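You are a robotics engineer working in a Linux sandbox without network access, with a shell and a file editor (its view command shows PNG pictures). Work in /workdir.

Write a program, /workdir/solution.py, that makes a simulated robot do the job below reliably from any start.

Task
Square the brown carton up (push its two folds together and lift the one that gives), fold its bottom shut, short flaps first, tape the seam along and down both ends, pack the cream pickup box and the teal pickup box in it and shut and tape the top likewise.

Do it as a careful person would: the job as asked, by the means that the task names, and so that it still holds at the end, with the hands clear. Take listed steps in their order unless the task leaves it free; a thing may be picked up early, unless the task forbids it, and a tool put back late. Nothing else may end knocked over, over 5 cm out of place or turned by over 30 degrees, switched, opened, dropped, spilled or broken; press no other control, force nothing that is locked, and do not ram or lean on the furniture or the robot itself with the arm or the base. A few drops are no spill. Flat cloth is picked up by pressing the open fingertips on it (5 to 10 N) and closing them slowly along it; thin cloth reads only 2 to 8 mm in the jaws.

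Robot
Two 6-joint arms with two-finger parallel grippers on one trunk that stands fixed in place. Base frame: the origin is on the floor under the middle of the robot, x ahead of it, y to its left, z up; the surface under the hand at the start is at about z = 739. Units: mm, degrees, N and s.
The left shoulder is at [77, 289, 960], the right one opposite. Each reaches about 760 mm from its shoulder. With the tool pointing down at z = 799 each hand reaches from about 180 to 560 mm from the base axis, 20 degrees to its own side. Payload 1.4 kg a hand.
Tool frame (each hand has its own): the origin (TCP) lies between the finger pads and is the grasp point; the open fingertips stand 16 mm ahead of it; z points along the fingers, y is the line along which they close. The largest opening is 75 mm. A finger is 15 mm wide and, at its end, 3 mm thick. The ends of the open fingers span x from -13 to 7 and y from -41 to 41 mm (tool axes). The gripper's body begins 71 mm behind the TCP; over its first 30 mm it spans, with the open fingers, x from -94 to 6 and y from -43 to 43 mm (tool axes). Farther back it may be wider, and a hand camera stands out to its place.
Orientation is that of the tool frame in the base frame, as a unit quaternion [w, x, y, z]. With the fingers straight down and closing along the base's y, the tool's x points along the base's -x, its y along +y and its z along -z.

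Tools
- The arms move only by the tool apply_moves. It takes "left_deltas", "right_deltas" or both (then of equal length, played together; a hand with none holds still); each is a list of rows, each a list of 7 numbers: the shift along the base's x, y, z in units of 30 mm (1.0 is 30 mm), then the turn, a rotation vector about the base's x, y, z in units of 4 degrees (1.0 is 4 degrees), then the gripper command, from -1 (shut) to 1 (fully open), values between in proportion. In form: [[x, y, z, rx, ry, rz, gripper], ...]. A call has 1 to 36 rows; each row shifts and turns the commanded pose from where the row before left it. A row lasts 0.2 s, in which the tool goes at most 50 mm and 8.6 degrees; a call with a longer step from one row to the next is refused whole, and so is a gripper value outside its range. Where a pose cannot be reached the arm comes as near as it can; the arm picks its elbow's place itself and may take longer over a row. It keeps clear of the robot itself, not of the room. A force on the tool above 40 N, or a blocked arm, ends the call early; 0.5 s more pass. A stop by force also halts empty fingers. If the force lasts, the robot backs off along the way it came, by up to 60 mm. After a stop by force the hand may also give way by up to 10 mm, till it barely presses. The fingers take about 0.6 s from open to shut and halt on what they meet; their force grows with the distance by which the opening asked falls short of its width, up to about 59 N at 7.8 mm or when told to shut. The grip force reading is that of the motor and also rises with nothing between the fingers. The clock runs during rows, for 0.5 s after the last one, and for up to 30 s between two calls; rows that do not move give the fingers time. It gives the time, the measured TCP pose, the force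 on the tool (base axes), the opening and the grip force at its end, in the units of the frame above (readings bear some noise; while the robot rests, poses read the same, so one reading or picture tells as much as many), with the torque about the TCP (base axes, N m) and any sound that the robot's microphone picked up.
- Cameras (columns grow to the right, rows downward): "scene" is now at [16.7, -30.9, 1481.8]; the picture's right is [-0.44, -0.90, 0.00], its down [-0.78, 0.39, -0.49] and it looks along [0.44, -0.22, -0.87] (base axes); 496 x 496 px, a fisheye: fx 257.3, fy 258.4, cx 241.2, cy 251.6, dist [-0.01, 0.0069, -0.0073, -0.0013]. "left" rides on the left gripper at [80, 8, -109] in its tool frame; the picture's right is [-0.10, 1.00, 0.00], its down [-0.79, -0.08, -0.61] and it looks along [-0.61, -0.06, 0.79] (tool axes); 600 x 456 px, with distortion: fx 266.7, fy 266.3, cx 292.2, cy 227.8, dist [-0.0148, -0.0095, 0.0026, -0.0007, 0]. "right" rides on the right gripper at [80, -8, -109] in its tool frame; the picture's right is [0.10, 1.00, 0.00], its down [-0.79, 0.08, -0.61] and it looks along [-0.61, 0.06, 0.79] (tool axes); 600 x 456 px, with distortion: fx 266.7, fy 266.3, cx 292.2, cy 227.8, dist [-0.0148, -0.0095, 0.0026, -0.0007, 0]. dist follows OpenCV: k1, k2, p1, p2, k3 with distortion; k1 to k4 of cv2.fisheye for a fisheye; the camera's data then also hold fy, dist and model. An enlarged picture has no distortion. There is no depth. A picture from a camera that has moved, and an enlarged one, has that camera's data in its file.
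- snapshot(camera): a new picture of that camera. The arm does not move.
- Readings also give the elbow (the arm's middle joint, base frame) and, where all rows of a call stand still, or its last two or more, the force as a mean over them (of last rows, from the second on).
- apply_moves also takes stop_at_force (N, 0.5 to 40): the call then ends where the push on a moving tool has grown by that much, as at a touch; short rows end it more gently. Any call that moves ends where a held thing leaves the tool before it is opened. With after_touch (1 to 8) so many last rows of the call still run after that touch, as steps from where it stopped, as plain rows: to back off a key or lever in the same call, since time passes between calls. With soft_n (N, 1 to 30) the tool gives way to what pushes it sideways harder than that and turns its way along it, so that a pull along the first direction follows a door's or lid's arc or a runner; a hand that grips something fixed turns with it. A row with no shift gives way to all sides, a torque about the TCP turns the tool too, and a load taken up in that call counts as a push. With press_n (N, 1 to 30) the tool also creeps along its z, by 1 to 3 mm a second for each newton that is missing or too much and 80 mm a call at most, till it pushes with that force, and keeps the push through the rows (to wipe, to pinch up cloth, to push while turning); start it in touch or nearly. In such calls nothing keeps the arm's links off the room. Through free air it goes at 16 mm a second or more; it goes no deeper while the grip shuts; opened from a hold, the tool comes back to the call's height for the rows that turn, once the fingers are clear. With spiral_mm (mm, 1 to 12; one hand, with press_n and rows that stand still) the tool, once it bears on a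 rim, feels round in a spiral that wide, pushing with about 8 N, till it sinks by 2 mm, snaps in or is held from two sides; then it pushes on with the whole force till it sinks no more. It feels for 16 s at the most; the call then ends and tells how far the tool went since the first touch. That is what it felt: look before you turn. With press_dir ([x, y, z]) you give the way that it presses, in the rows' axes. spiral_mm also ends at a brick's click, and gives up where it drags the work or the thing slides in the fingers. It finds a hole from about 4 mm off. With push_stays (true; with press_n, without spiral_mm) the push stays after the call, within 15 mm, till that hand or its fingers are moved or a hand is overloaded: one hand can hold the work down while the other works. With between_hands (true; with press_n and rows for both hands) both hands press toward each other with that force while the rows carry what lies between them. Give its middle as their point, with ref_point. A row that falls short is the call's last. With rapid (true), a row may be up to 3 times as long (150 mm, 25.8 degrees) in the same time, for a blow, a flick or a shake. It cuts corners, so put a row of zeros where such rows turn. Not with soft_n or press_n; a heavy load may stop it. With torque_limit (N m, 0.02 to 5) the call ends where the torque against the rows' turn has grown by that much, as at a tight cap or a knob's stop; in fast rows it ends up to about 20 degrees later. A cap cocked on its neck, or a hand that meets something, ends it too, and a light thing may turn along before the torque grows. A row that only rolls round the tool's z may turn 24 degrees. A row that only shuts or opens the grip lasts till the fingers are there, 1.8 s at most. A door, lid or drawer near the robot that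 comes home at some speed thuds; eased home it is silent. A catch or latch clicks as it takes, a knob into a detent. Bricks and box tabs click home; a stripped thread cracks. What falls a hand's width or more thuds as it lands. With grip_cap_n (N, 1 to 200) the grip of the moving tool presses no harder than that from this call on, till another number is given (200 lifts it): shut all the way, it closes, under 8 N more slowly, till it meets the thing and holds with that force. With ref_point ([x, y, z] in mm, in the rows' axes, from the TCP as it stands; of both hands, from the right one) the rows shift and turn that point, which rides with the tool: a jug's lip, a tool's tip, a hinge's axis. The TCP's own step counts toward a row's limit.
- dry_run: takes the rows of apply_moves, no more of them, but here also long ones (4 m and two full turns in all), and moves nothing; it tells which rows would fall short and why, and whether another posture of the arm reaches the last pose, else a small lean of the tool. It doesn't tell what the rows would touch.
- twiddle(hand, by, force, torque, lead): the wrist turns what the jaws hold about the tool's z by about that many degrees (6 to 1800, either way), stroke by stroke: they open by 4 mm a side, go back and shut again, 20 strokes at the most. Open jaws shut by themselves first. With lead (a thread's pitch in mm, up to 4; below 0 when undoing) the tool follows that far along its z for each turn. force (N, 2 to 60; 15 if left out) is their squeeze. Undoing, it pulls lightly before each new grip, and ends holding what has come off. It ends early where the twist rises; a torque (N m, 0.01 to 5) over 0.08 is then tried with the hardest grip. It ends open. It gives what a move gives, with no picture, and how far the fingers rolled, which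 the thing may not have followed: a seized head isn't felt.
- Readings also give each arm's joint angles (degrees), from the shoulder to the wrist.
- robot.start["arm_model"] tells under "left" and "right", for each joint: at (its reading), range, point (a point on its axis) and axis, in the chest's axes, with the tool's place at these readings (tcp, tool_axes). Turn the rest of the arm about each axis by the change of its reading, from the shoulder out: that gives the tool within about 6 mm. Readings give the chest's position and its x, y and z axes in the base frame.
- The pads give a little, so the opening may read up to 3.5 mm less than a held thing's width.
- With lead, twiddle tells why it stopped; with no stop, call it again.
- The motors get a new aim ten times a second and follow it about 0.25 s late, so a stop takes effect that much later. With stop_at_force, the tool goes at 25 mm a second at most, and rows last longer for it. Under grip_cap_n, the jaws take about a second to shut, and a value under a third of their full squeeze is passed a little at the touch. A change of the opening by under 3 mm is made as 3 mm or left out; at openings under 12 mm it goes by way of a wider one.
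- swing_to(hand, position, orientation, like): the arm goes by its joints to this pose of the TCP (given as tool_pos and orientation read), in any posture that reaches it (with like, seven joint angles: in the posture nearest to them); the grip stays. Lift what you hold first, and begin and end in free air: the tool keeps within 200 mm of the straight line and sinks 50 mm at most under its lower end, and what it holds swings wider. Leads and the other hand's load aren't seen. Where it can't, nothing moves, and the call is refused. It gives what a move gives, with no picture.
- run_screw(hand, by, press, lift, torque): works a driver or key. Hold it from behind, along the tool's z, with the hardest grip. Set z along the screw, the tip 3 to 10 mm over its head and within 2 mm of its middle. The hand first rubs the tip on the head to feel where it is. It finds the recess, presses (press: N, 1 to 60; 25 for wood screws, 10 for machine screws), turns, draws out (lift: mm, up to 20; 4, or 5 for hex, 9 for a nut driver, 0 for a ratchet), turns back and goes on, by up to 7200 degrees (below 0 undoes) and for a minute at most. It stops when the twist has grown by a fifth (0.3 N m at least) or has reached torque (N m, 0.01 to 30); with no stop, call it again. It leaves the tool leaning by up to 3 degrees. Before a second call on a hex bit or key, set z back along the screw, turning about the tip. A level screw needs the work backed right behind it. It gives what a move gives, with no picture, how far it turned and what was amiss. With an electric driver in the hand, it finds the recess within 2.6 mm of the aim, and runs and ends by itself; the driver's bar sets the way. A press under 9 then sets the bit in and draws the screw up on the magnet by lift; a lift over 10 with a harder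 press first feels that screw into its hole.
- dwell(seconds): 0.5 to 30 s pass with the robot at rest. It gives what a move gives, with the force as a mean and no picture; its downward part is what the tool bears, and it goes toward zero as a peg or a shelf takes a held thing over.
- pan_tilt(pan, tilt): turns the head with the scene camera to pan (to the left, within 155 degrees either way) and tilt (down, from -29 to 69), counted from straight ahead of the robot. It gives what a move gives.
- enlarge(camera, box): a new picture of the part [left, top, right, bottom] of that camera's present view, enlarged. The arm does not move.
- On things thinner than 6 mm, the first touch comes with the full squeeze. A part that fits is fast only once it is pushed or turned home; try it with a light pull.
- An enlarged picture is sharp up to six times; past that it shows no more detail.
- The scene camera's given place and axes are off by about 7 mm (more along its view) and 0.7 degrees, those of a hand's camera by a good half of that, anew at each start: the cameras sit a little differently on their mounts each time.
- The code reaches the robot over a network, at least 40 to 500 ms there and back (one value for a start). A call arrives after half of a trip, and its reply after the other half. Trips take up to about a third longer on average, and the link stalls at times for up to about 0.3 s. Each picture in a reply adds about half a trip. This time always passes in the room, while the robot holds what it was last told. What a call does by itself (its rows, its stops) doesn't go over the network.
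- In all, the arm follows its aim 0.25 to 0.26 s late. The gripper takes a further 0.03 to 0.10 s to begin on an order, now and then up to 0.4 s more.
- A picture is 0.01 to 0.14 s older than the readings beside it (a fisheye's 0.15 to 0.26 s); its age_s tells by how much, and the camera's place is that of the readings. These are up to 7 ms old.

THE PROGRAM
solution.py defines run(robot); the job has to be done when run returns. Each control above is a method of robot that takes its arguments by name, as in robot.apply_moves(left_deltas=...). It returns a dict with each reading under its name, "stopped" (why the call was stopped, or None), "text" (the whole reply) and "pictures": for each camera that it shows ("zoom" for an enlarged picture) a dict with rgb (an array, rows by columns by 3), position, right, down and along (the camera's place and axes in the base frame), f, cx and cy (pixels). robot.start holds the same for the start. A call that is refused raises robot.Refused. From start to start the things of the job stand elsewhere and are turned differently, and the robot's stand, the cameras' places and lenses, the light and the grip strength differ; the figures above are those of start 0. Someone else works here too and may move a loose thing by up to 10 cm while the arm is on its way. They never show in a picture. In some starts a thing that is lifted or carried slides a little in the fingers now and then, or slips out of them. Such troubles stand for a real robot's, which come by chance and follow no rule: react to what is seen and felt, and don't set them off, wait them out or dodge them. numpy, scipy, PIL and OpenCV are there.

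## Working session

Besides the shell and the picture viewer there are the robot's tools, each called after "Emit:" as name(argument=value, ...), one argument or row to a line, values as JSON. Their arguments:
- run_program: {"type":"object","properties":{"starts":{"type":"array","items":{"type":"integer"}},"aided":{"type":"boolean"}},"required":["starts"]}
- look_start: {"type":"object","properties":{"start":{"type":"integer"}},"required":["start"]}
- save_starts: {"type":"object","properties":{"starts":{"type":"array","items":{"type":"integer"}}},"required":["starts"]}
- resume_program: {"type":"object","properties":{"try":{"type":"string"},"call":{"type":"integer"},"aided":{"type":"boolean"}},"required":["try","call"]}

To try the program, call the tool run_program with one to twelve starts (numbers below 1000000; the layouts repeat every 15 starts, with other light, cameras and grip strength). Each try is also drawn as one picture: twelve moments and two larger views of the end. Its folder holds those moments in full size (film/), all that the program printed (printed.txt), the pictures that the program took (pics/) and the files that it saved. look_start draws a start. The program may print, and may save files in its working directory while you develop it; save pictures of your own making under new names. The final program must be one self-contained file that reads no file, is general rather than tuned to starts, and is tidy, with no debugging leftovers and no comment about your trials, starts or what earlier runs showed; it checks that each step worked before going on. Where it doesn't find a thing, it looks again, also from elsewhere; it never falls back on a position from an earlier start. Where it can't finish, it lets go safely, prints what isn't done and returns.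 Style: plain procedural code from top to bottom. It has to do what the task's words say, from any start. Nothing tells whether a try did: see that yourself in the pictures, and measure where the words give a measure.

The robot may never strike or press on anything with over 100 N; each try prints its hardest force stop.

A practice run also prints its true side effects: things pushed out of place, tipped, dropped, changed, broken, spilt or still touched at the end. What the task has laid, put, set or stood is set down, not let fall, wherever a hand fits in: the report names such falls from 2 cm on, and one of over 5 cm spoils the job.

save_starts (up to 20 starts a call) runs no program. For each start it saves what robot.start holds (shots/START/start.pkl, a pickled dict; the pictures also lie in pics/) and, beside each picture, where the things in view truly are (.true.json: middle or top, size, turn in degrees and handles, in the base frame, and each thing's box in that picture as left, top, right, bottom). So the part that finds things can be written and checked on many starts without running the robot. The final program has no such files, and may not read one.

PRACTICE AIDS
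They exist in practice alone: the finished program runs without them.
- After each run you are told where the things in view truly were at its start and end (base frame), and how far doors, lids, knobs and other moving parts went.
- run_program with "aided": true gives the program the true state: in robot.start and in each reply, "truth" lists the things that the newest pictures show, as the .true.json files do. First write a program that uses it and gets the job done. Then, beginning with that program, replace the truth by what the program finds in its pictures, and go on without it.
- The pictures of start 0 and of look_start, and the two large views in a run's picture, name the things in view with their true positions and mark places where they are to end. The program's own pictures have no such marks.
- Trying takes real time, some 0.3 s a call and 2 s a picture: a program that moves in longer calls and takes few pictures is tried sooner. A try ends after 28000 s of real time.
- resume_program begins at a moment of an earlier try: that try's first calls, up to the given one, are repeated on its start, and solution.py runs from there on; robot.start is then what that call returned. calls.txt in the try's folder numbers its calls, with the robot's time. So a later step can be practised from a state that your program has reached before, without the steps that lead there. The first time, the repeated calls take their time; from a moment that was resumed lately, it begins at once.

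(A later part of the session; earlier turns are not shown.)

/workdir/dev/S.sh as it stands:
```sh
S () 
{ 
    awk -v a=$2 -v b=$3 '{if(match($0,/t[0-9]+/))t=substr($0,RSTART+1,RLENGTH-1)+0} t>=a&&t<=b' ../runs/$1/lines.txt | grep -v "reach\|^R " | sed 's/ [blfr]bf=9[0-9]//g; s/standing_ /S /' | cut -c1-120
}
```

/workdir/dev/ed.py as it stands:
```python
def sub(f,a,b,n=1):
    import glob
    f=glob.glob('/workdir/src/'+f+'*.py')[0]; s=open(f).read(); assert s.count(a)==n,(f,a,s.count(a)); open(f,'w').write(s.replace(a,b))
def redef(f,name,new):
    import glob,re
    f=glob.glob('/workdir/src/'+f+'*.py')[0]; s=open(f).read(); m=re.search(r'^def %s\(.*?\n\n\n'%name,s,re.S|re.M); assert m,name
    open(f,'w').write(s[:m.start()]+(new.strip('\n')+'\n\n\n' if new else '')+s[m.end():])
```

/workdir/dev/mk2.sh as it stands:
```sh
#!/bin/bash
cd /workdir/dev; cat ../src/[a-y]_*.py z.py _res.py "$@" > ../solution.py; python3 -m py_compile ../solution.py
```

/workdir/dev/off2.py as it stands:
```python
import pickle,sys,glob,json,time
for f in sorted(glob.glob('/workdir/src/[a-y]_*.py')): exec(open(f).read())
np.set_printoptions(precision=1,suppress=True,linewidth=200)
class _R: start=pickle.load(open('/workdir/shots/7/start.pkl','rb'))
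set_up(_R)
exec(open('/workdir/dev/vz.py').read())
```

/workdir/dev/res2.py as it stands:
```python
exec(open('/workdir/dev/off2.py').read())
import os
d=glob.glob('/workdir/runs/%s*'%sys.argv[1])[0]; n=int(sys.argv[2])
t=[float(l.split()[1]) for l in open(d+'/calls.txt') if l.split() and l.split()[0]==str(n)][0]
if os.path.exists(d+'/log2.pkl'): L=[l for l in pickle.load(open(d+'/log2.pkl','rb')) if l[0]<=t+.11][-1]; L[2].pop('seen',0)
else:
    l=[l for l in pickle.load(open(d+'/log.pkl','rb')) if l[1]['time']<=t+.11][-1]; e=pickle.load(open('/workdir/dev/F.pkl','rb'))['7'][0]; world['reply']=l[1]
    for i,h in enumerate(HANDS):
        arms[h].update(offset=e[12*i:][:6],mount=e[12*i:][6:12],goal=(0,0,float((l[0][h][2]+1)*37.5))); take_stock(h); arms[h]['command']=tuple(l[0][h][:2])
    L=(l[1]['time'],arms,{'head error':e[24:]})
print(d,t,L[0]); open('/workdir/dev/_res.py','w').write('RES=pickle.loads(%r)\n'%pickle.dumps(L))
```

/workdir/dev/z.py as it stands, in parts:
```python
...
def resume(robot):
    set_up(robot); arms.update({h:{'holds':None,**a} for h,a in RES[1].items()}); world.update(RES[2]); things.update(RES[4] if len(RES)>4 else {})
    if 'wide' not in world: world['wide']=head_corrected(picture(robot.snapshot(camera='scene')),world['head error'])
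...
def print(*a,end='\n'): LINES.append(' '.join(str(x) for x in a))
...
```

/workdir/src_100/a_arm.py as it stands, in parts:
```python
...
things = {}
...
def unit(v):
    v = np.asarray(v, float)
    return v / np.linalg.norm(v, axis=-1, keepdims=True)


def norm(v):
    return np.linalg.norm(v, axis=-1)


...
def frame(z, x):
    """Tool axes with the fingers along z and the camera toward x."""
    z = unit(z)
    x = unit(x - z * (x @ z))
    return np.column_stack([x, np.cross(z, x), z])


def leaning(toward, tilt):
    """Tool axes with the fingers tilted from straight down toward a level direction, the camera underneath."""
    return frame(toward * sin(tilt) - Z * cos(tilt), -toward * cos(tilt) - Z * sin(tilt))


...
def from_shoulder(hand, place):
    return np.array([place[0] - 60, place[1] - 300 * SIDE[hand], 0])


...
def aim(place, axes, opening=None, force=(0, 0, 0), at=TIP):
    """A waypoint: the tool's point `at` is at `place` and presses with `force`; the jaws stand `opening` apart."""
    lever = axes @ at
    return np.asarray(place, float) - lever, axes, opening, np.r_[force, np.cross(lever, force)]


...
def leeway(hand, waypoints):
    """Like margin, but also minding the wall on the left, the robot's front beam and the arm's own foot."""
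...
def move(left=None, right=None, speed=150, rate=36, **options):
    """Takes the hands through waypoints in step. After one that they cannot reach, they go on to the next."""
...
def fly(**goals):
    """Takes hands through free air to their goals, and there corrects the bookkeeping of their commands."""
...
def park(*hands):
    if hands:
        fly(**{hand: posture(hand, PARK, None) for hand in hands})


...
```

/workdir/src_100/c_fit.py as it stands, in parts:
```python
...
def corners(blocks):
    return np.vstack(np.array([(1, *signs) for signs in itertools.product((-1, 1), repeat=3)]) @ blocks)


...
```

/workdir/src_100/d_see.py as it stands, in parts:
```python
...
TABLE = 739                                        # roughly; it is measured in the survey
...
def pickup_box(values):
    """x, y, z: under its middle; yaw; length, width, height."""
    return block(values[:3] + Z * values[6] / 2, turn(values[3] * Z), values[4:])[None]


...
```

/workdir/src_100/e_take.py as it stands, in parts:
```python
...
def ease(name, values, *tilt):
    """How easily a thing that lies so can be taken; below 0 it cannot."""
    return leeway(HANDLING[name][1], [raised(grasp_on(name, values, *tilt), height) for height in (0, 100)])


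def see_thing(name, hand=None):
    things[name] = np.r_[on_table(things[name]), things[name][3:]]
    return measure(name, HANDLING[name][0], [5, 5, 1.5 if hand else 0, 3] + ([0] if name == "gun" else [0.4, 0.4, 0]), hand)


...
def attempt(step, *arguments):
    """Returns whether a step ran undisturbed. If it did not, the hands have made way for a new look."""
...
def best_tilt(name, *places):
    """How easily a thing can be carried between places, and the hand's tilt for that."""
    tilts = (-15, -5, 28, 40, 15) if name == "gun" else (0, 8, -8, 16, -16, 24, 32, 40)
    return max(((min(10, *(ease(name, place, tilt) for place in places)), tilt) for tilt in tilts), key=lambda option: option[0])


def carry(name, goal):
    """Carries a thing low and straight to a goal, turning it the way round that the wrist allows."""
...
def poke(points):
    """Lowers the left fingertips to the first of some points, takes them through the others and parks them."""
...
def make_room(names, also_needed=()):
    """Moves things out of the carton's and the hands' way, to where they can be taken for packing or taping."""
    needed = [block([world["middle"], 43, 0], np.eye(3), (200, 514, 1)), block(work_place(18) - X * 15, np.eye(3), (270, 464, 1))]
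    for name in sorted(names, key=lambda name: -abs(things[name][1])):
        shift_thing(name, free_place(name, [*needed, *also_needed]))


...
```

```bash
cd /workdir; cat src/e_take.py
```

```text
# ---------------------------------------------------------------- taking and putting down the boxes and the gun

# A thing's model, the hand for it, the jaws' opening round it and their squeeze.
HANDLING = {"gun": (lying_gun, "left", 52, 200), **dict.fromkeys(BOXES, (pickup_box, "right", 75, 12))}
FOR_ROLLING = 355, 410, -14    # the x, y and yaw at which the left hand can roll the gun over


def raised(waypoint, height, opening=None):
    return waypoint[0] + Z * height, waypoint[1], opening, NO_PUSH


def box_grasp(values, tilt=PACKING_TILT):
    """Across the box, with the camera toward the end that suits the right arm."""
    radial = azimuth(from_shoulder("right", values))
    return aim(values[:3] + Z * (values[6] - 3), leaning(heading(radial + wrap(values[3] - radial, 180)), tilt), at=TCP)


def gun_grasp(values, tilt=-15):
    """On the handle, leaning away from the roll. With a tilt below 0, as for taping, the camera is toward the roll."""
    place, axes = gun_frame(values)
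    spot = place + axes[:, 0] * np.interp(tilt, [-5, 15, 28], [33, 19, 23] if values[4] else [48, 22, 35])
    return aim([*spot[:2], max(spot[2], values[2] + GUN_HEIGHT) - 8], leaning(np.sign(tilt) * heading(values[3]), tilt), at=TCP)


def grasp_on(name, values, *tilt):
    return (gun_grasp if name == "gun" else box_grasp)(values, *tilt)


def ease(name, values, *tilt):
    """How easily a thing that lies so can be taken; below 0 it cannot."""
    return leeway(HANDLING[name][1], [raised(grasp_on(name, values, *tilt), height) for height in (0, 100)])


def see_thing(name, hand=None):
    things[name] = np.r_[on_table(things[name]), things[name][3:]]
    return measure(name, HANDLING[name][0], [5, 5, 1.5 if hand else 0, 3] + ([0] if name == "gun" else [0.4, 0.4, 0]), hand)


def gun_load(place, axes, tool_place=TCP, tool_axes=np.eye(3)):
    return GUN_WEIGHT, (place + axes @ GUN_MASS_AT - tool_place) @ tool_axes


def take(name, *tilt):
    """Grips a thing on the table, after a last look from close by."""
    _, hand, opening, squeeze = HANDLING[name]
    for _ in range(6):
        before = things[name]
        if ease(name, before, *tilt) < -8:
            raise Disturbed("the %s is out of reach" % name)
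        fly(**{hand: raised(grasp_on(name, before, *tilt), 85, opening)})
        values = see_thing(name, hand)
        grasp = grasp_on(name, values, *tilt)
        if norm(where(hand)[0] - raised(grasp, 85)[0]) > 20 or norm(turn_of(where(hand)[1] @ grasp[1].T)) > 12:
            continue
        move(**{hand: [raised(grasp, 45), raised(grasp, 14)]}, speed=70)
        move(**{hand: grasp}, speed=20)
        if where(hand)[0][2] < grasp[0][2] + 5:
            move(**{hand: [shifted(hand, opening=0)] * 8}, grip_cap_n=squeeze)
            if abs(gap(hand) - (25 if name == "gun" else values[5])) < 8:
                arms[hand].update(holds=(name, grasp), load=gun_load(*gun_frame(values), *grasp[:2]) if name == "gun" else (BOX_WEIGHT, TCP))
                return
        move(**{hand: [shifted(hand, opening=opening)] * 3 + [raised(grasp, 85)]})
    raise Disturbed("the %s could not be gripped" % name)


def let_go(hand, place):
    """Lowers what a hand holds till it stands, and draws the open hand up."""
    opening = HANDLING[arms[hand]["holds"][0]][2]
    move(**{hand: raised(place, 12)}, speed=90)
    move(**{hand: raised(place, 0)}, speed=30)
    arms[hand].update(holds=None, load=NO_LOAD)
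    move(**{hand: [raised(place, -1)] * 2 + [raised(place, -1, opening)] * 4})
    move(**{hand: raised(place, 85)}, grip_cap_n=200)


def back_out(retreat=40):
    """Takes the hands off the carton, sets down what they hold where it was taken, and parks them."""
    for hand in [hand for hand in HANDS if norm(where(hand)[0] - posture(hand, PARK)[0]) > 40]:
        opening = gap(hand) + 25 if gap(hand) > 1 and not arms[hand]["holds"] and not arms[hand]["goal"][2] else None
        back = -retreat * where(hand)[1][:, 2]
        move(**{hand: [shifted(hand, opening=opening)] * 3 + [shifted(hand, back + Z * up) for up in (10, 130)]}, speed=70)
    park(*[hand for hand in HANDS if not arms[hand]["holds"]])
    for hand in [hand for hand in HANDS if arms[hand]["holds"]]:
        fly(**{hand: raised(arms[hand]["holds"][1], 170)})
        let_go(hand, arms[hand]["holds"][1])
        park(hand)


def attempt(step, *arguments):
    """Returns whether a step ran undisturbed. If it did not, the hands have made way for a new look."""
    try:
        step(*arguments)
        return True
    except Disturbed:
        try:
            back_out()
        except Disturbed:
            back_out(0)
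        return False


def lies_at(name, goal):
    now, due = (corners(HANDLING[name][0](values)).mean(0) for values in (things[name], goal))
    turned = wrap(things[name][3:5] - goal[3:5]) if name == "gun" else wrap(things[name][3:4] - goal[3], 180)
    return norm(now - due) < 20 and norm(turned) < 8


def best_tilt(name, *places):
    """How easily a thing can be carried between places, and the hand's tilt for that."""
    tilts = (-15, -5, 28, 40, 15) if name == "gun" else (0, 8, -8, 16, -16, 24, 32, 40)
    return max(((min(10, *(ease(name, place, tilt) for place in places)), tilt) for tilt in tilts), key=lambda option: option[0])


def carry(name, goal):
    """Carries a thing low and straight to a goal, turning it the way round that the wrist allows."""
    tilt = best_tilt(name, things[name], goal)[1]
    hand, height, place = HANDLING[name][1], 15 if name == "gun" else 45, grasp_on(name, goal, tilt)
    take(name, tilt)
    first, turning = shifted(hand, Z * height), by_joints(hand, place)
    line = np.linspace(first[0], place[0] + Z * height, len(turning) + 1)
    move(**{hand: [first] + [(p, *waypoint[1:]) for p, waypoint in zip(line[1:], turning)]}, speed=90)
    if norm(where(hand)[0] - line[-1]) > 25:
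        raise Disturbed("the %s has not got to its place" % name)
    let_go(hand, place)
    things[name] = goal
    see_thing(name, hand)
    park(hand)


def roll_gun():
    """Rolls the gun from its wrong side up onto its roll and roller."""
    take("gun", 15)
    values, (p, axes, _, _), path = things["gun"], arms["left"]["goal"], []
    place, gun_axes = gun_frame(values)
    for angle in np.linspace(0, 78, 7):
        new_place, new_axes = gun_frame(values + [0, 0, 0, 0, angle])
        path.append(aim(new_place + new_axes @ gun_axes.T @ (p - place), new_axes @ gun_axes.T @ axes, at=TCP))
    move(left=path, speed=60)
    arms["left"].update(holds=None, load=NO_LOAD)
    fallen.add("gun")
    back = -60 * path[-1][1][:, 2]
    move(left=[shifted("left", opening=opening) for opening in (30, 30, 45, 60, 75)] + [shifted("left", back + Z * up) for up in (0, 110)], speed=60)
    park("left")


def poke(points):
    """Lowers the left fingertips to the first of some points, takes them through the others and parks them."""
    away, points = from_shoulder("left", np.mean(points, 0)), [points[0] + Z * 90, *points, points[-1] + Z * 90]
    fingers = leaning(unit(away), np.interp(norm(away) + points[1][2] - TABLE, [410, 710], [0, 55]))[:, 2]
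    path = max(([aim(point, frame(fingers, np.cross(away, Z) * side), 0) for point in points] for side in (1, -1)),
               key=lambda option: leeway("left", option))
    fly(left=path[0])
    move(left=path, speed=60)
    park("left")


def tip_gun():
    """Tips the gun from its edge onto its plate."""
    place, axes = gun_frame(things["gun"])
    fallen.add("gun")
    poke([place + axes @ (HUB + Z * out) + Z * up for out, up in ((55, 40), (30, 40), (5, 50), (-25, 52), (-50, 45))])


def swing_gun(angle):
    """Pushes the gun's handle round its roll."""
    stages = [(swung(things["gun"], share * angle), off) for share, off in ((0, 35), (0, 14), (0.5, 14), (1, 14), (1, 35))]
    poke([there[:3] + heading(there[3] + 90) * np.sign(angle) * off + Z * 18 for there, off in stages])
    things["gun"] = stages[-1][0]


def clearance(values):
    """How far a gun that lies so is from the wall, the leaflet and the carton."""
    points, stand = corners(lying_gun(values)), things["leaflet"]
    ahead, aside, _ = ((points - stand[:3]) @ turn(stand[3] * Z)).T
    return np.min([(world["wall"][0] - points) @ world["wall"][1], np.maximum(-ahead, abs(aside) - 212),
                   norm(points[:, :2] - things["carton"][:2]) - 110])


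def way_to_swing(least_ease):
    """The turn about its roll that brings the gun's handle within reach soonest, and past the least."""
    options = []
    for sense in (1, -1):
        cost = 0
        for angle in sense * np.arange(20, 300, 10):
            cost += max(1, 25 - clearance(swung(things["gun"], angle)))
            if best_tilt("gun", swung(things["gun"], angle))[0] > min(least_ease + 3, 9):
                break
        options.append((cost, angle))
    return min(options)[1]


def move_gun_toward(goal, least_ease):
    """One step toward having the gun at a goal: into reach, into the open, right side up or there."""
    values = things["gun"]
    in_the_open = np.r_[on_table(FOR_ROLLING), FOR_ROLLING[2], values[4]]
    if values[4] % 180:
        return tip_gun()
    if values[4] and lies_at("gun", in_the_open):
        return roll_gun()
    goal = in_the_open if values[4] else goal
    stops = [swung(in_the_open, goal[3] - in_the_open[3] + share * wrap(values[3] - goal[3])) for share in np.linspace(0, 1, 5)]
    for stop in [goal] + [stop for stop in stops if clearance(stop) > 10 and not lies_at("gun", stop)]:
        if best_tilt("gun", values, stop)[0] >= min(least_ease, best_tilt("gun", stop)[0] - 2):
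            return carry("gun", stop)
    return swing_gun(np.clip(way_to_swing(least_ease), -45, 45))


def shift_thing(name, goal):
    """Brings a thing to another place on the table, unless it is there."""
    setbacks = 0
    for _ in range(16):
        if lies_at(name, goal):
            return
        setbacks += not (attempt(move_gun_toward, goal, 4 * setbacks - 3) if name == "gun" else attempt(carry, name, goal))
        see_thing(name)
    raise Failed("the %s could not be put in its place" % name)


# ---------------------------------------------------------------- making room

def bare_table(pic, own):
    """The part of a picture that shows bare table, going by the colour round the part `own`."""
    mix = np.array([[0.1, 0.1, 0.1], [1, -1, 0], [0, 1, -1]]).T
    fine, coarse = (np.log(rgb + 15.0) @ mix for rgb in (cv2.GaussianBlur(pic["rgb"], (0, 0), 1.2), cv2.medianBlur(pic["rgb"], 25)))
    usual = np.median(coarse[(cv2.dilate(own.astype(np.uint8), np.ones((41, 41))) > 0) & ~own], 0)
    return (norm(fine - coarse) < 0.08) & (norm(coarse - usual) < 0.16) | own


def free_place(name, needed):
    """A near place for a thing that is bare, outside the needed areas and easy to reach; where it lies, if that will do."""
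    values = see_thing(name)
    body, middle = corners(HANDLING[name][0](values)), values[:3]
    foot, pic = body * [1, 1, 0] + Z * values[2], from_above(middle, 340)
    taken = np.any([outline(pic, corners(area[None]) * [1, 1, 0] + Z * values[2], 0) for area in needed], 0)
    if ease(name, values) > 5 and (taken & outline(pic, foot, 0)).sum() < 150:
        return values
    covered, elbow_room = ~bare_table(pic, outline(pic, np.r_[body, foot], 12)), outline(pic, middle[None], 52)
    shifts = sheet(np.array([340, 340, 0]), -Y * 340 / 56, -X * 340 / 56, 112, 112)
    options = []
    for twist in range(-100, 101, 5):
        shape = outline(pic, (foot - middle) @ turn(twist * Z).T + middle, 10)
        overlap = sum(weight * cv2.filter2D(np.float32(mask), -1, np.float32(part))[::5, ::5]
                      for weight, mask, part in ((0.3, taken, shape), (2, covered, shape | elbow_room)))
        costs = norm(shifts) + abs(twist) + overlap
        options += [(cost, *shift, twist) for cost, shift in zip(costs[costs < 1500], shifts[costs < 1500])]
    least, best = np.inf, None
    for cost, *shift, twist in sorted(options):
        if cost > least:
            break
        goal = np.r_[on_table(middle + shift), values[3] + twist, values[4:]]
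        cost += np.interp(ease(name, goal), [2, 6, 12], [500, 120, 0], left=np.inf)
        if cost < least:
            least, best = cost, goal
    if best is None:
        raise Failed("there is no room to put the %s aside" % name)
    return best


def make_room(names, also_needed=()):
    """Moves things out of the carton's and the hands' way, to where they can be taken for packing or taping."""
    needed = [block([world["middle"], 43, 0], np.eye(3), (200, 514, 1)), block(work_place(18) - X * 15, np.eye(3), (270, 464, 1))]
    for name in sorted(names, key=lambda name: -abs(things[name][1])):
        shift_thing(name, free_place(name, [*needed, *also_needed]))


def work_place(y):
    return on_table([min(world["middle"], 375), y])


def flat_middle(values):
    return values[:3] + heading(values[3]) * WIDTH / 2


def next_slide(values):
    """The flat carton's values along its next slide toward the place for squaring, and the line across which it is held."""
    rest = wrap(-90 - values[3])
    lines = [line for line in (0, 180, 90, -90) if abs(wrap(line - rest)) < 57]
    twist, line = max(((np.clip(rest, -42 - wrap(line - rest), 42 - wrap(line - rest)), line) for line in lines),
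                      key=lambda option: option[0] * rest)
    way = (on_table([world["middle"], -22]) - flat_middle(values)) * (1 if twist == rest else 0.5)
    return [np.r_[flat_middle(values) + s * way - heading(values[3] + s * twist) * WIDTH / 2, values[3] + s * twist, values[4]]
            for s in np.linspace(0, 1, 7)], line


def slide_grip(values, line, out=0, up=0, squeeze=0):
    """Both hands' fingertips at opposite edges of the flat carton."""
    across, half = heading(values[3] + line), (LENGTH + WIDTH) / 2 if line % 180 == 0 else LONG_HINGE + FLAP
    grip = []
    for hand, side in SIDE.items():
        edge = on_table(flat_middle(values) - side * across * half)
        if side * cos(line) < -0.5:
            edge = edge + WIDTH * (heading(values[3]) * (cos(values[4]) - 1) + Z * max(0, sin(values[4] - 6)))
        away = from_shoulder(hand, edge)
        axes = frame(leaning(unit(away), np.interp(norm(away), [420, 580], [0, 40]))[:, 2], side * (Y - across))
        grip.append(aim(edge - side * across * out + Z * (up + axes[2] @ (HEEL - lowest(axes))), axes, 0, side * across * squeeze, HEEL))
    return grip


def swept_areas(values):
    """What the flat carton and the fingertips pass over on the way to the place for squaring."""
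    areas = []
    for _ in range(4):
        path, line = next_slide(values)
        areas += [block(flat_middle(step), turn(step[3] * Z), (360, 253, 1)) for step in path]
        areas += [block(tip[0], np.eye(3), (50, 50, 1)) for step in path[::6] for tip in slide_grip(step, line, 20)]
        values = path[-1]
    return areas


def off_middle(values):
    """How far the lying carton is from the place for squaring; up to 1 will do."""
    return max(abs(wrap(values[3] + 90)) / 7, norm(flat_middle(values)[:2] - [world["middle"], -15]) / 22)


def touch_table(pair):
    """Lowers both hands' fingertips to waypoints on the table till it stops them, and corrects their heights by that."""
    move_both([[raised(waypoint, 10) for waypoint in pair]], speed=80)
    going = {hand: (waypoint, where(hand)[0][2] - 10) for hand, waypoint in zip(HANDS, pair)}
    if any(level > waypoint[0][2] + 10 for waypoint, level in going.values()):
        raise Disturbed("something lies under the fingertips")
    for height in range(6, -13, -3):
        move(**{hand: raised(waypoint, height) for hand, (waypoint, _) in going.items()}, speed=12)
        for hand in [hand for hand, (_, level) in going.items() if where(hand)[0][2] - level > height + 3.5]:
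            arm, tip = arms[hand], where(hand, lowest(where(hand)[1]))
            excess = np.clip(tip[2] - on_table(tip)[2], -7, 7)
            arm.update(stand=arm["stand"] - Z * excess, mount=arm["mount"] - [0, 0, excess, 0, 0, 0], goal=raised(arm["goal"], -excess, 0))
            del going[hand]
        if not going:
            return


def slide(values):
    path, line = next_slide(values)
    fly(**dict(zip(HANDS, slide_grip(values, line, 18, 75))))
    check_carton(lying_carton)
    touch_table(slide_grip(values, line, 18))
    move_both([slide_grip(values, line, *step) for step in ((18, 1), (-1, 1), (0, 0, 7))], speed=30)
    move_both([slide_grip(step, line, 0, 0.5, 7) for step in path[1:]], speed=50)
    move_both([slide_grip(path[-1], line, *step) for step in ((0, 2, 2), (15, 8), (18, 75))], speed=100)
    things["carton"] = path[-1]


def slide_carton():
    """Slides the flat carton between the fingertips to the middle, with its folds to the left and right."""
    way_is_clear = False
    for _ in range(9):
        values = measure("carton", lying_carton, [8, 8, 0, 4, 0])
        if not way_is_clear:
            make_room(HANDLING, swept_areas(values))
        if off_middle(values) < 1:
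            return
        way_is_clear = attempt(slide, values)
    raise Failed("the flat carton could not be slid to the middle")
```

```bash
cd /workdir/dev; . S.sh; S 100_start42 130 170 | cut -c1-230 | head -50; ls ../runs/100_start42; cat ../src/j_run.py
```

```text
t134 #13 lying_gun 485 406 722 -56 0 0.52 T -56 0 z764
t139 #14 lying_gun 485 407 723 -56 0 0.56 T -56 0 z764
t139 #15 pickup_bo 571 -229 723 -79 93 50 33 0.82 
> t139 carry teal box
t148 #17 pickup_bo 573 -230 725 -79 93 50 33 0.83 
t157 #18 pickup_bo 609 -188 724 -80 93 50 33 0.66 
t162 #19 pickup_bo 604 -185 724 -80 93 50 33 0.80 
t166 #20 pickup_bo 605 -186 723 -80 93 50 33 0.79 
> t166 carry teal box
t169 #21 pickup_bo 605 -186 723 -80 93 50 33 0.80 
> t169 carry teal box
cal.pkl
calls.txt
film
film.png
lines.txt
log2.pkl
pics
pics.pkl
printed.txt
solution.py
# ---------------------------------------------------------------- the job

def find_things():
    """Calibrates and surveys, and does both once more if something is missed."""
    try:
        survey(calibrate())
    except Failed:
        survey(calibrate())


def erect():
    slide_carton()
    stand_up()


def close_end():
    fold_short_flaps()
    shut_and_tape()


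def pack_boxes():
    turn_over()
    world["boxes astray"] = False
    pack("cream box", -1, 18, 29)
    pack("teal box", 1, 14, 24)
    for _ in range(3):
        if world["boxes astray"]:
            world["boxes astray"] = not attempt(settle_boxes)
            see_flaps(things["carton"][5:9], ())


def put_gun_back():
    see_thing("gun")
    shift_thing("gun", world["gun's place"])


def run(robot):
    set_up(robot)
    steps = [("finding the things", find_things), ("squaring the carton", erect), ("shutting and taping its bottom", close_end),
             ("packing the boxes", pack_boxes), ("shutting and taping its top", close_end), ("putting the tape gun back", put_gun_back)]
    for i, (_, step) in enumerate(steps):
        try:
            step()
        except (Failed, robot.Refused) as trouble:
            print("Stopped, because %s. Not done: %s." % (trouble, "; ".join(what for what, _ in steps[i:])))
            with contextlib.suppress(Failed, robot.Refused):
                attempt(back_out)
            return
    print("The carton is packed, and its bottom and top are shut and taped.")
```

```bash
cd /workdir/dev; cat > _e.py <<'EOF'
from ed import *
redef("e","poke",'''def poke(hand, points):
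    """Lowers the fingertips to the first of some points, takes them through the others and parks them."""
    away, points = from_shoulder(hand, np.mean(points, 0)), [points[0] + Z * 90, *points, points[-1] + Z * 90]
    fingers = leaning(unit(away), np.interp(norm(away) + points[1][2] - TABLE, [410, 710], [0, 55]))[:, 2]
    path = max(([aim(point, frame(fingers, np.cross(away, Z) * side), 0) for point in points] for side in (1, -1)),
               key=lambda option: leeway(hand, option))
    fly(**{hand: path[0]})
    move(**{hand: path}, speed=60)
    park(hand)


def move_box_toward(name, goal):
    """Carries a box to a goal or, where it lies too far off for a grip, draws it nearer."""
    values = things[name]
    if best_tilt(name, values, goal)[0] > -5:
        return carry(name, goal)
    away = unit(from_shoulder("right", values))
    far_side = max((corners(pickup_box(values)) - values[:3]) @ away)
    poke("right", [values[:3] + away * (far_side + out) + Z * 15 for out in (40, -25, -10)])
    things[name] = np.r_[values[:3] - away * 45, values[3:]]
''')
sub("e","poke([place + axes","poke(\"left\", [place + axes")
sub("e","poke([there[:3]","poke(\"left\", [there[:3]")
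sub("e","else attempt(carry, name, goal))","else attempt(move_box_toward, name, goal))")
EOF
python3 _e.py; python3 lint.py; cat f21.py | head -30; cat fall.py | head -30; awk '$0 ~ /16[0-9]\./' ../runs/100_start42/calls.txt | cut -c1-120 | head; cat ../src/i_pack.py
```

```text
unused set()
shadows frame {'x'}
shadows inverse {'x'}
shadows reading {'x', 'y'}
shadows project {'x', 'y'}
shadows calibrate {'y'}
shadows edge_maps {'x', 'y'}
unused local search {'pic'}
shadows arm_blocks {'x', 'y'}
shadows work_place {'y'}
shadows turn_carton {'y'}
1946 lines; longest 166
_mgt=move_gun_toward; N_=[0]
def move_gun_toward(*a):
    N_[0]+=1
    if N_[0]>8: raise Failed('enough')
    return _mgt(*a)
def tape_seam(): raise Failed('recovered')
def main(robot):
    resume(robot); fallen.add('gun'); see_flaps([93,93,50,50],(7,8)); shut_and_tape()
def main(robot): _run(robot); truth('',things['carton'][:3],150)
79 162.1 s apply_moves
80 162.6 s enlarge
81 165.6 s apply_moves
82 166.1 s enlarge
83 169.1 s apply_moves
84 169.6 s enlarge
# ---------------------------------------------------------------- turning the carton over and packing it

def tipping(values, lying, place):
    """The lines through the carton, a little behind its centre of weight, as it is tipped forward by a quarter turn."""
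    half, to_flaps, to_bottom = WIDTH / 2 + BOARD, LEG, LONG_HINGE + BOARD / 2
    behind, ahead, height = (22, to_bottom + 22, half) if lying else (12, half + 12, to_flaps - 8)
    yaw = values[3] + 180 * lying
    start, lines = on_table(values) + heading(yaw + 90) * behind, []
    for s in np.linspace(0, 1, 10):
        up = height * cos(90 * s) + ahead * sin(90 * s) + (7 if 0 < s < 1 else -2 * s)
        lines.append(np.r_[start + s * (place - start) + Z * up, yaw + s * (90 - yaw), 88 * s - 48])
    return lines


def turn_over():
    """Turns the carton onto its taped bottom by two quarter turns."""
    make_room(HANDLING)
    turn_carton(0, 90)
    place, quarters = work_place(0), 0
    stages = [(standing_carton, np.r_[place + Z * LEG, 90, 90, open_flaps()[::-1]]),
              (lying_carton, np.r_[place, -90, 90]),
              (standing_carton, np.r_[place + Z * (LONG_HINGE + BOARD / 2), 90, 90, open_flaps()])]
    for _ in range(7):
        attempt(carry_by_end_walls, stages[quarters][0], tipping(things["carton"], quarters, place), 12)
        quarters = recognise(stages)
        if quarters == 2:
            return
    raise Failed("the carton could not be turned over")


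def packing(values, box, side, roll, aside, along_by, up):
    """The held box in or over one side of the carton, rolled so that the hand leans away from that side's wall."""
    along, across = carton_axes(values)
    floor = on_table(values) + along * along_by + Z * 2 * BOARD
    roll *= np.interp(up, [60, 150], [1, 0])
    height = (box[6] - 3) * cos(roll) + box[5] / 2 * sin(roll) + up
    return aim(floor + side * across * aside + Z * height, turn(side * roll * along) @ leaning(along, PACKING_TILT), at=TCP)


def put_in(name, *berth):
    """Sets a box down toward the carton's left end, which leaves the right flap room to be creased.

    The hand is as long as the carton, so first its body dips past the left flap and then its camera past the right one.
    """
    take(name)
    box = things[name]
    move(right=shifted("right", Z * 110), speed=120)
    fly(right=aim(on_table(things["carton"]) + [0, -230, 220], leaning(heading(45), PACKING_TILT), at=TCP))
    check_carton(standing_carton)
    way = [packing(things["carton"], box, *berth, *step) for step in ((10, 175), (10, 150), (10, 60), (10, 31), (30, 29), (30, 15), (21, 0))]
    move(right=way[0], speed=120)
    move(right=way[1:4], speed=50)
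    for goal in way[4:]:
        move(right=goal, speed=40)
        if world["boxes astray"] and where("right")[0][2] > goal[0][2] + 12:
            break
    arms["right"].update(holds=None, load=NO_LOAD)
    things[name] = np.r_[on_table(goal[0]), things["carton"][3], box[4:]]
    move(right=[shifted("right")] * 2 + [shifted("right", opening=box[5] + 7)] * 4)
    move(right=[packing(things["carton"], box, *berth, 21, up) for up in (60, 150)], speed=60, grip_cap_n=200)


def in_carton(name):
    return (abs(np.array(carton_axes(things["carton"])) @ (things[name][:3] - things["carton"][:3])) < [LENGTH / 2, WIDTH / 2]).all()


def seen_inside(name):
    """Looks into the carton from the right hand for a box's colour, and notes if that shows where the right flap has to swing."""
    along = heading(things["carton"][3])
    move(right=aim(on_table(things["carton"]) - along * 20 + Z * 205, leaning(along, PACKING_TILT), 75, at=TCP))
    pic = hand_corrected(look_from("right"), arms["right"])
    park("right")
    see_flaps(things["carton"][5:9], ())
    tops, (along, across) = on_table(things["carton"]) + Z * 40, carton_axes(things["carton"])
    red, green, _ = cv2.blur(colours(pic, sheet(tops - along * 95 - across * 65, along, across, 190, 130)), (5, 5)).T
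    card = green - red < np.percentile(green - red, 30)
    tint, light = (shade - np.median(shade[card]) for shade in (green - red, green))
    box = (tint > 0.3) & (light > -0.2) if name == "teal box" else (tint > 0.06) & (light > 0.45)
    world["boxes astray"] |= box.mean() > 0.05 and (name in fallen or box[42:52].mean() > 0.06)
    return box.mean() > 0.05


def settle_boxes():
    """Lifts the carton's right end by its flap, so that a box that lies astray slides out of that flap's way."""
    values = things["carton"]
    along, across = carton_axes(values)
    edge = on_table(values) + along * (LENGTH / 2 + BOARD)
    p, axes = astride_short_flap("right", values, 0)[:2]
    way_up = [aim(edge + turn(a * across) @ (p - edge), turn(0.6 * a * across) @ axes, 0, at=TCP) for a in (0, 0, 0, 0, 12, 24, 38, 38)]
    fly(right=astride_short_flap("right", values, 40, 65))
    check_carton(standing_carton)
    move(right=astride_short_flap("right", values, 40), speed=80, grip_cap_n=200)
    move(right=way_up + way_up[:2:-1], speed=40)
    move(right=[astride_short_flap("right", values, 40)] * 4 + [astride_short_flap("right", values, 40, 65)])
    park("right")


def pack(name, *berth):
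    """Packs a box. Its berth is the side of the carton, the hand's roll and the distance from the middle."""
    for _ in range(8):
        place = see_thing(name)[:2]
        if in_carton(name):
            return
        if norm(place - things["carton"][:2]) < 235:
            turn_carton(min(place[1] + 280, 160), 90)
        make_room([name])
        turn_carton(0, 90)
        if not attempt(put_in, name, *berth):
            see_flaps(things["carton"][5:9], ())
        if seen_inside(name):
            return
    raise Failed("the %s could not be packed" % name)
```

```bash
cd /workdir/dev; cat > f22.py <<'EOF'
def main(robot):
    resume(robot); see_thing('teal box'); make_room(['teal box']); print('ease', ease('teal box', things['teal box']), things['teal box'])
EOF
python3 res2.py 100_start42 80; ./mk2.sh f22.py; grep -n "carry\b\|'carry'" *.py | head -5
```

```text
/workdir/runs/100_start42 162.6 162.1
_e.py:17:        return carry(name, goal)
_e.py:25:sub("e","else attempt(carry, name, goal))","else attempt(move_box_toward, name, goal))")
dg.py:11:            o.append({'carry':'mv','part_layers':'part','overbend':'ob','raise_near_end':'up','bend_short_flaps':'SHORT','trap_short_flap':'trap','crease_long_flaps':'long','hold_shut':'hold','carry_by_end_walls':'c','carry_by_flaps':'cf','put_in':'in'}.get(n,n)+(':'+w[3] if len(w)>3 else '')+'@'+w[1][1:])
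q7.py:8:    def carry(name,goal):
z.py:82:for _n in 'carry slide part_layers overbend raise_near_end bend_short_flaps trap_short_flap crease_long_flaps hold_shut take_gun see_gun put_gun_down seam_taped turn_over carry_by_end_walls carry_by_flaps put_in roll_gun tip_gun swing_gun settle_boxes put_gun_back'.split(): _trace(_n)
```

Emit:
resume_program(
  try="100_start42",
  call=80,
  aided=true,
)

```text
start 42: the program ran to its end; ended at 183 s after 7 calls; force stops 0; side effects: none; picture: runs/101_start42/film.png
truly, at the start (base frame, mm): brown carton middle [443.0, 45.0, 736.0], turned -7.0 degrees; cream pickup box middle [455.0, -342.0, 752.0], turned -180.0 degrees; brown carton inside top [438.0, 5.0, 808.0], turned -7.0 degrees; teal pickup box middle [573.0, -234.0, 752.0], turned 100.0 degrees; brown carton left wall middle [413.0, 48.0, 743.0], turned to 2.0 degrees (shut 90.0, open 0.0); brown carton left top flap middle [423.0, 125.0, 743.0], turned to 0.0 degrees (shut 90.0, open 0.0); brown carton front top flap middle [453.0, 125.0, 736.0], turned to 0.0 degrees (shut 90.0, open 0.0); brown carton left bottom flap middle [404.0, -28.0, 743.0], turned to 0.0 degrees (shut 90.0, open 0.0); brown carton front bottom flap middle [433.0, -36.0, 736.0], turned to 0.0 degrees (shut 90.0, open 0.0); brown carton back wall middle [582.0, 28.0, 745.0], turned to 178.0 degrees (shut 90.0, open 0.0); brown carton back top flap middle [592.0, 108.0, 745.0], turned to 0.0 degrees (shut 90.0, open 0.0); brown carton back bottom flap middle [572.0, -53.0, 745.0], turned to 0.0 degrees (shut 90.0, open 0.0); red tape gun middle [519.0, 301.0, 764.0], turned -1.0 degrees; brown carton right bottom flap middle [602.0, -53.0, 739.0],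 turned to -0.0 degrees (shut 90.0, open 0.0); green jack plug middle [592.0, -498.0, 777.0], turned -92.0 degrees; yellow jack plug middle [590.0, -558.0, 777.0], turned -92.0 degrees
truly, at the end (base frame, mm): brown carton middle [443.0, 45.0, 736.0], turned -7.0 degrees; cream pickup box middle [455.0, -342.0, 752.0], turned -180.0 degrees; brown carton inside top [438.0, 5.0, 808.0], turned -7.0 degrees; teal pickup box middle [572.0, -199.0, 752.0], turned 101.0 degrees; red tape gun middle [554.0, 338.0, 764.0], turned -56.0 degrees; green jack plug middle [592.0, -498.0, 777.0], turned -92.0 degrees; brown carton left top flap middle [423.0, 125.0, 743.0], turned to 0.0 degrees (shut 90.0, open 0.0); yellow jack plug middle [590.0, -558.0, 777.0], turned -92.0 degrees; brown carton front top flap middle [453.0, 125.0, 736.0], turned to 0.0 degrees (shut 90.0, open 0.0); red jack plug middle [588.0, -618.0, 777.0], turned -92.0 degrees; brown carton left wall middle [413.0, 48.0, 743.0], turned to 2.0 degrees (shut 90.0, open 0.0); brown carton back top flap middle [592.0, 108.0, 745.0], turned to 0.0 degrees (shut 90.0, open 0.0); brown carton left bottom flap middle [404.0, -28.0, 743.0], turned to 0.0 degrees (shut 90.0, open 0.0)
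truly, parts that move: brown carton left wall turns from 90 (shut) to 0 (open) degrees: 2 at the start, 2 to 2 on the way, 2 at the end; brown carton left top flap turns from 90 (shut) to 0 (open) degrees: 0 at the start, 0 to 0 on the way, 0 at the end; brown carton front top flap turns from 90 (shut) to 0 (open) degrees: 0 at the start, 0 to 0 on the way, 0 at the end; brown carton left bottom flap turns from 90 (shut) to 0 (open) degrees: 0 at the start, 0 to 0 on the way, 0 at the end; brown carton front bottom flap turns from 90 (shut) to 0 (open) degrees: 0 at the start, 0 to 0 on the way, 0 at the end; brown carton back wall turns from 90 (shut) to 0 (open) degrees: 178 at the start, 178 to 178 on the way, 178 at the end; brown carton back top flap turns from 90 (shut) to 0 (open) degrees: 0 at the start, 0 to 0 on the way, 0 at the end; brown carton back bottom flap turns from 90 (shut) to 0 (open) degrees: 0 at the start, 0 to 0 on the way, 0 at the end
[]
```

```bash
cd /workdir/dev; cut -c1-200 ../runs/101_start42/printed.txt | tail -12
```

```text
[]
```

```bash
cd /workdir/dev; cut -c1-200 ../runs/101_start42/lines.txt | tail -12
```

```text
t163 #0 pickup_bo 605 -186 723 -80 93 50 33 0.79 
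t163 #1 pickup_bo 605 -186 723 -80 93 50 33 0.81 
t182 #3 pickup_bo 569 -194 723 -79 93 50 33 0.82 
ease -3.360009316229025 [ 568.9 -194.2  723.   -78.7   93.    49.9   32.8]
```

View /workdir/runs/101_start42/film.png

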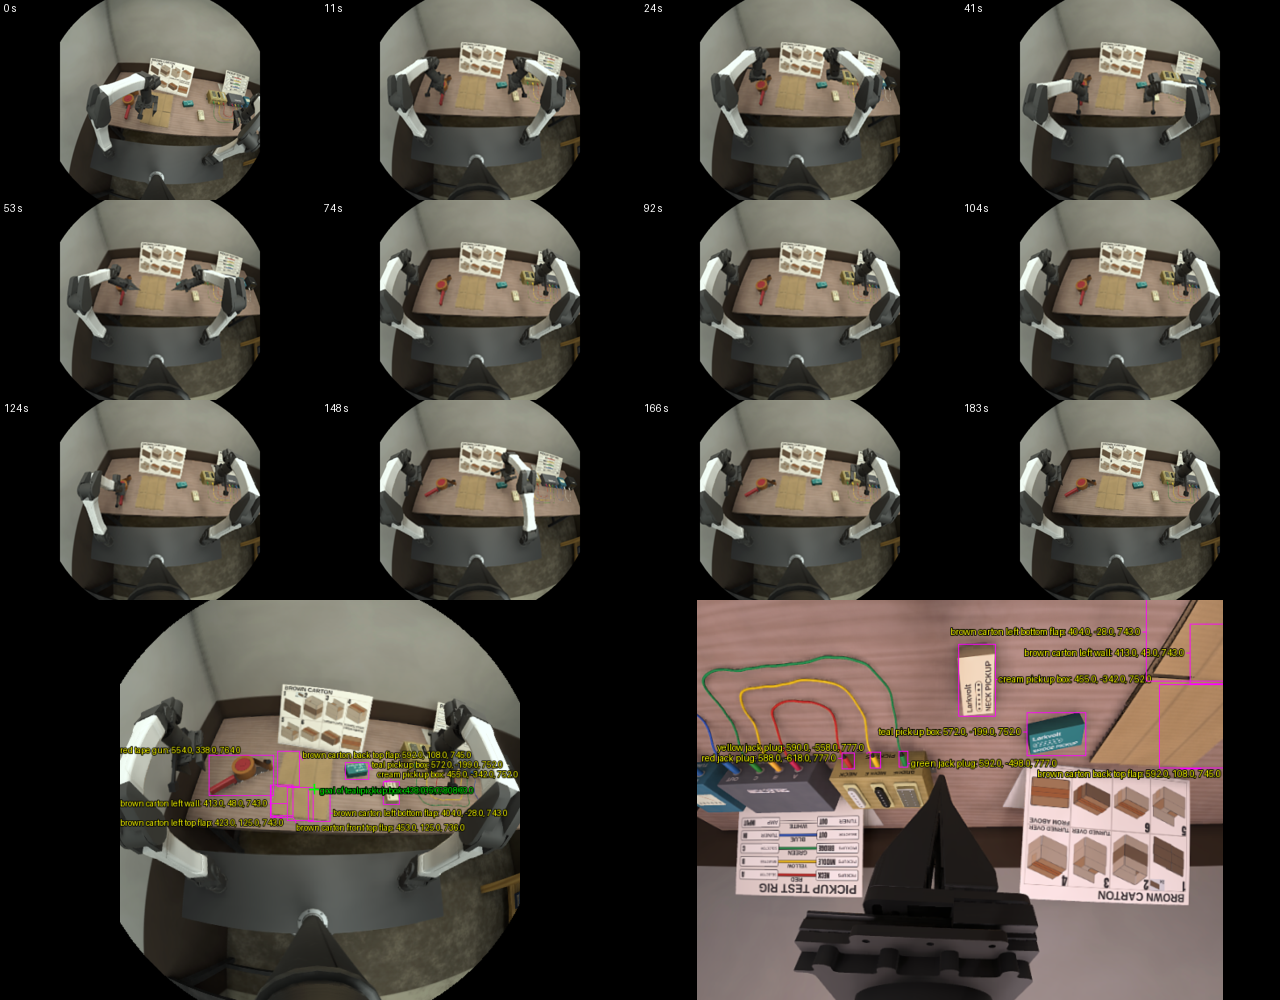

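```bash
cd /workdir/dev; python3 - <<'EOF'
from ed import *
sub("e","for out in (40, -25, -10)]","for out in (40, -40, -25)]")
sub("e","values[:3] - away * 45","values[:3] - away * 50")
EOF
sed -i "s/'carry slide part_layers/'poke carry slide part_layers/" z.py; echo "" > _res.py; ./mk2.sh fall.py
```

```text
(no output)
```

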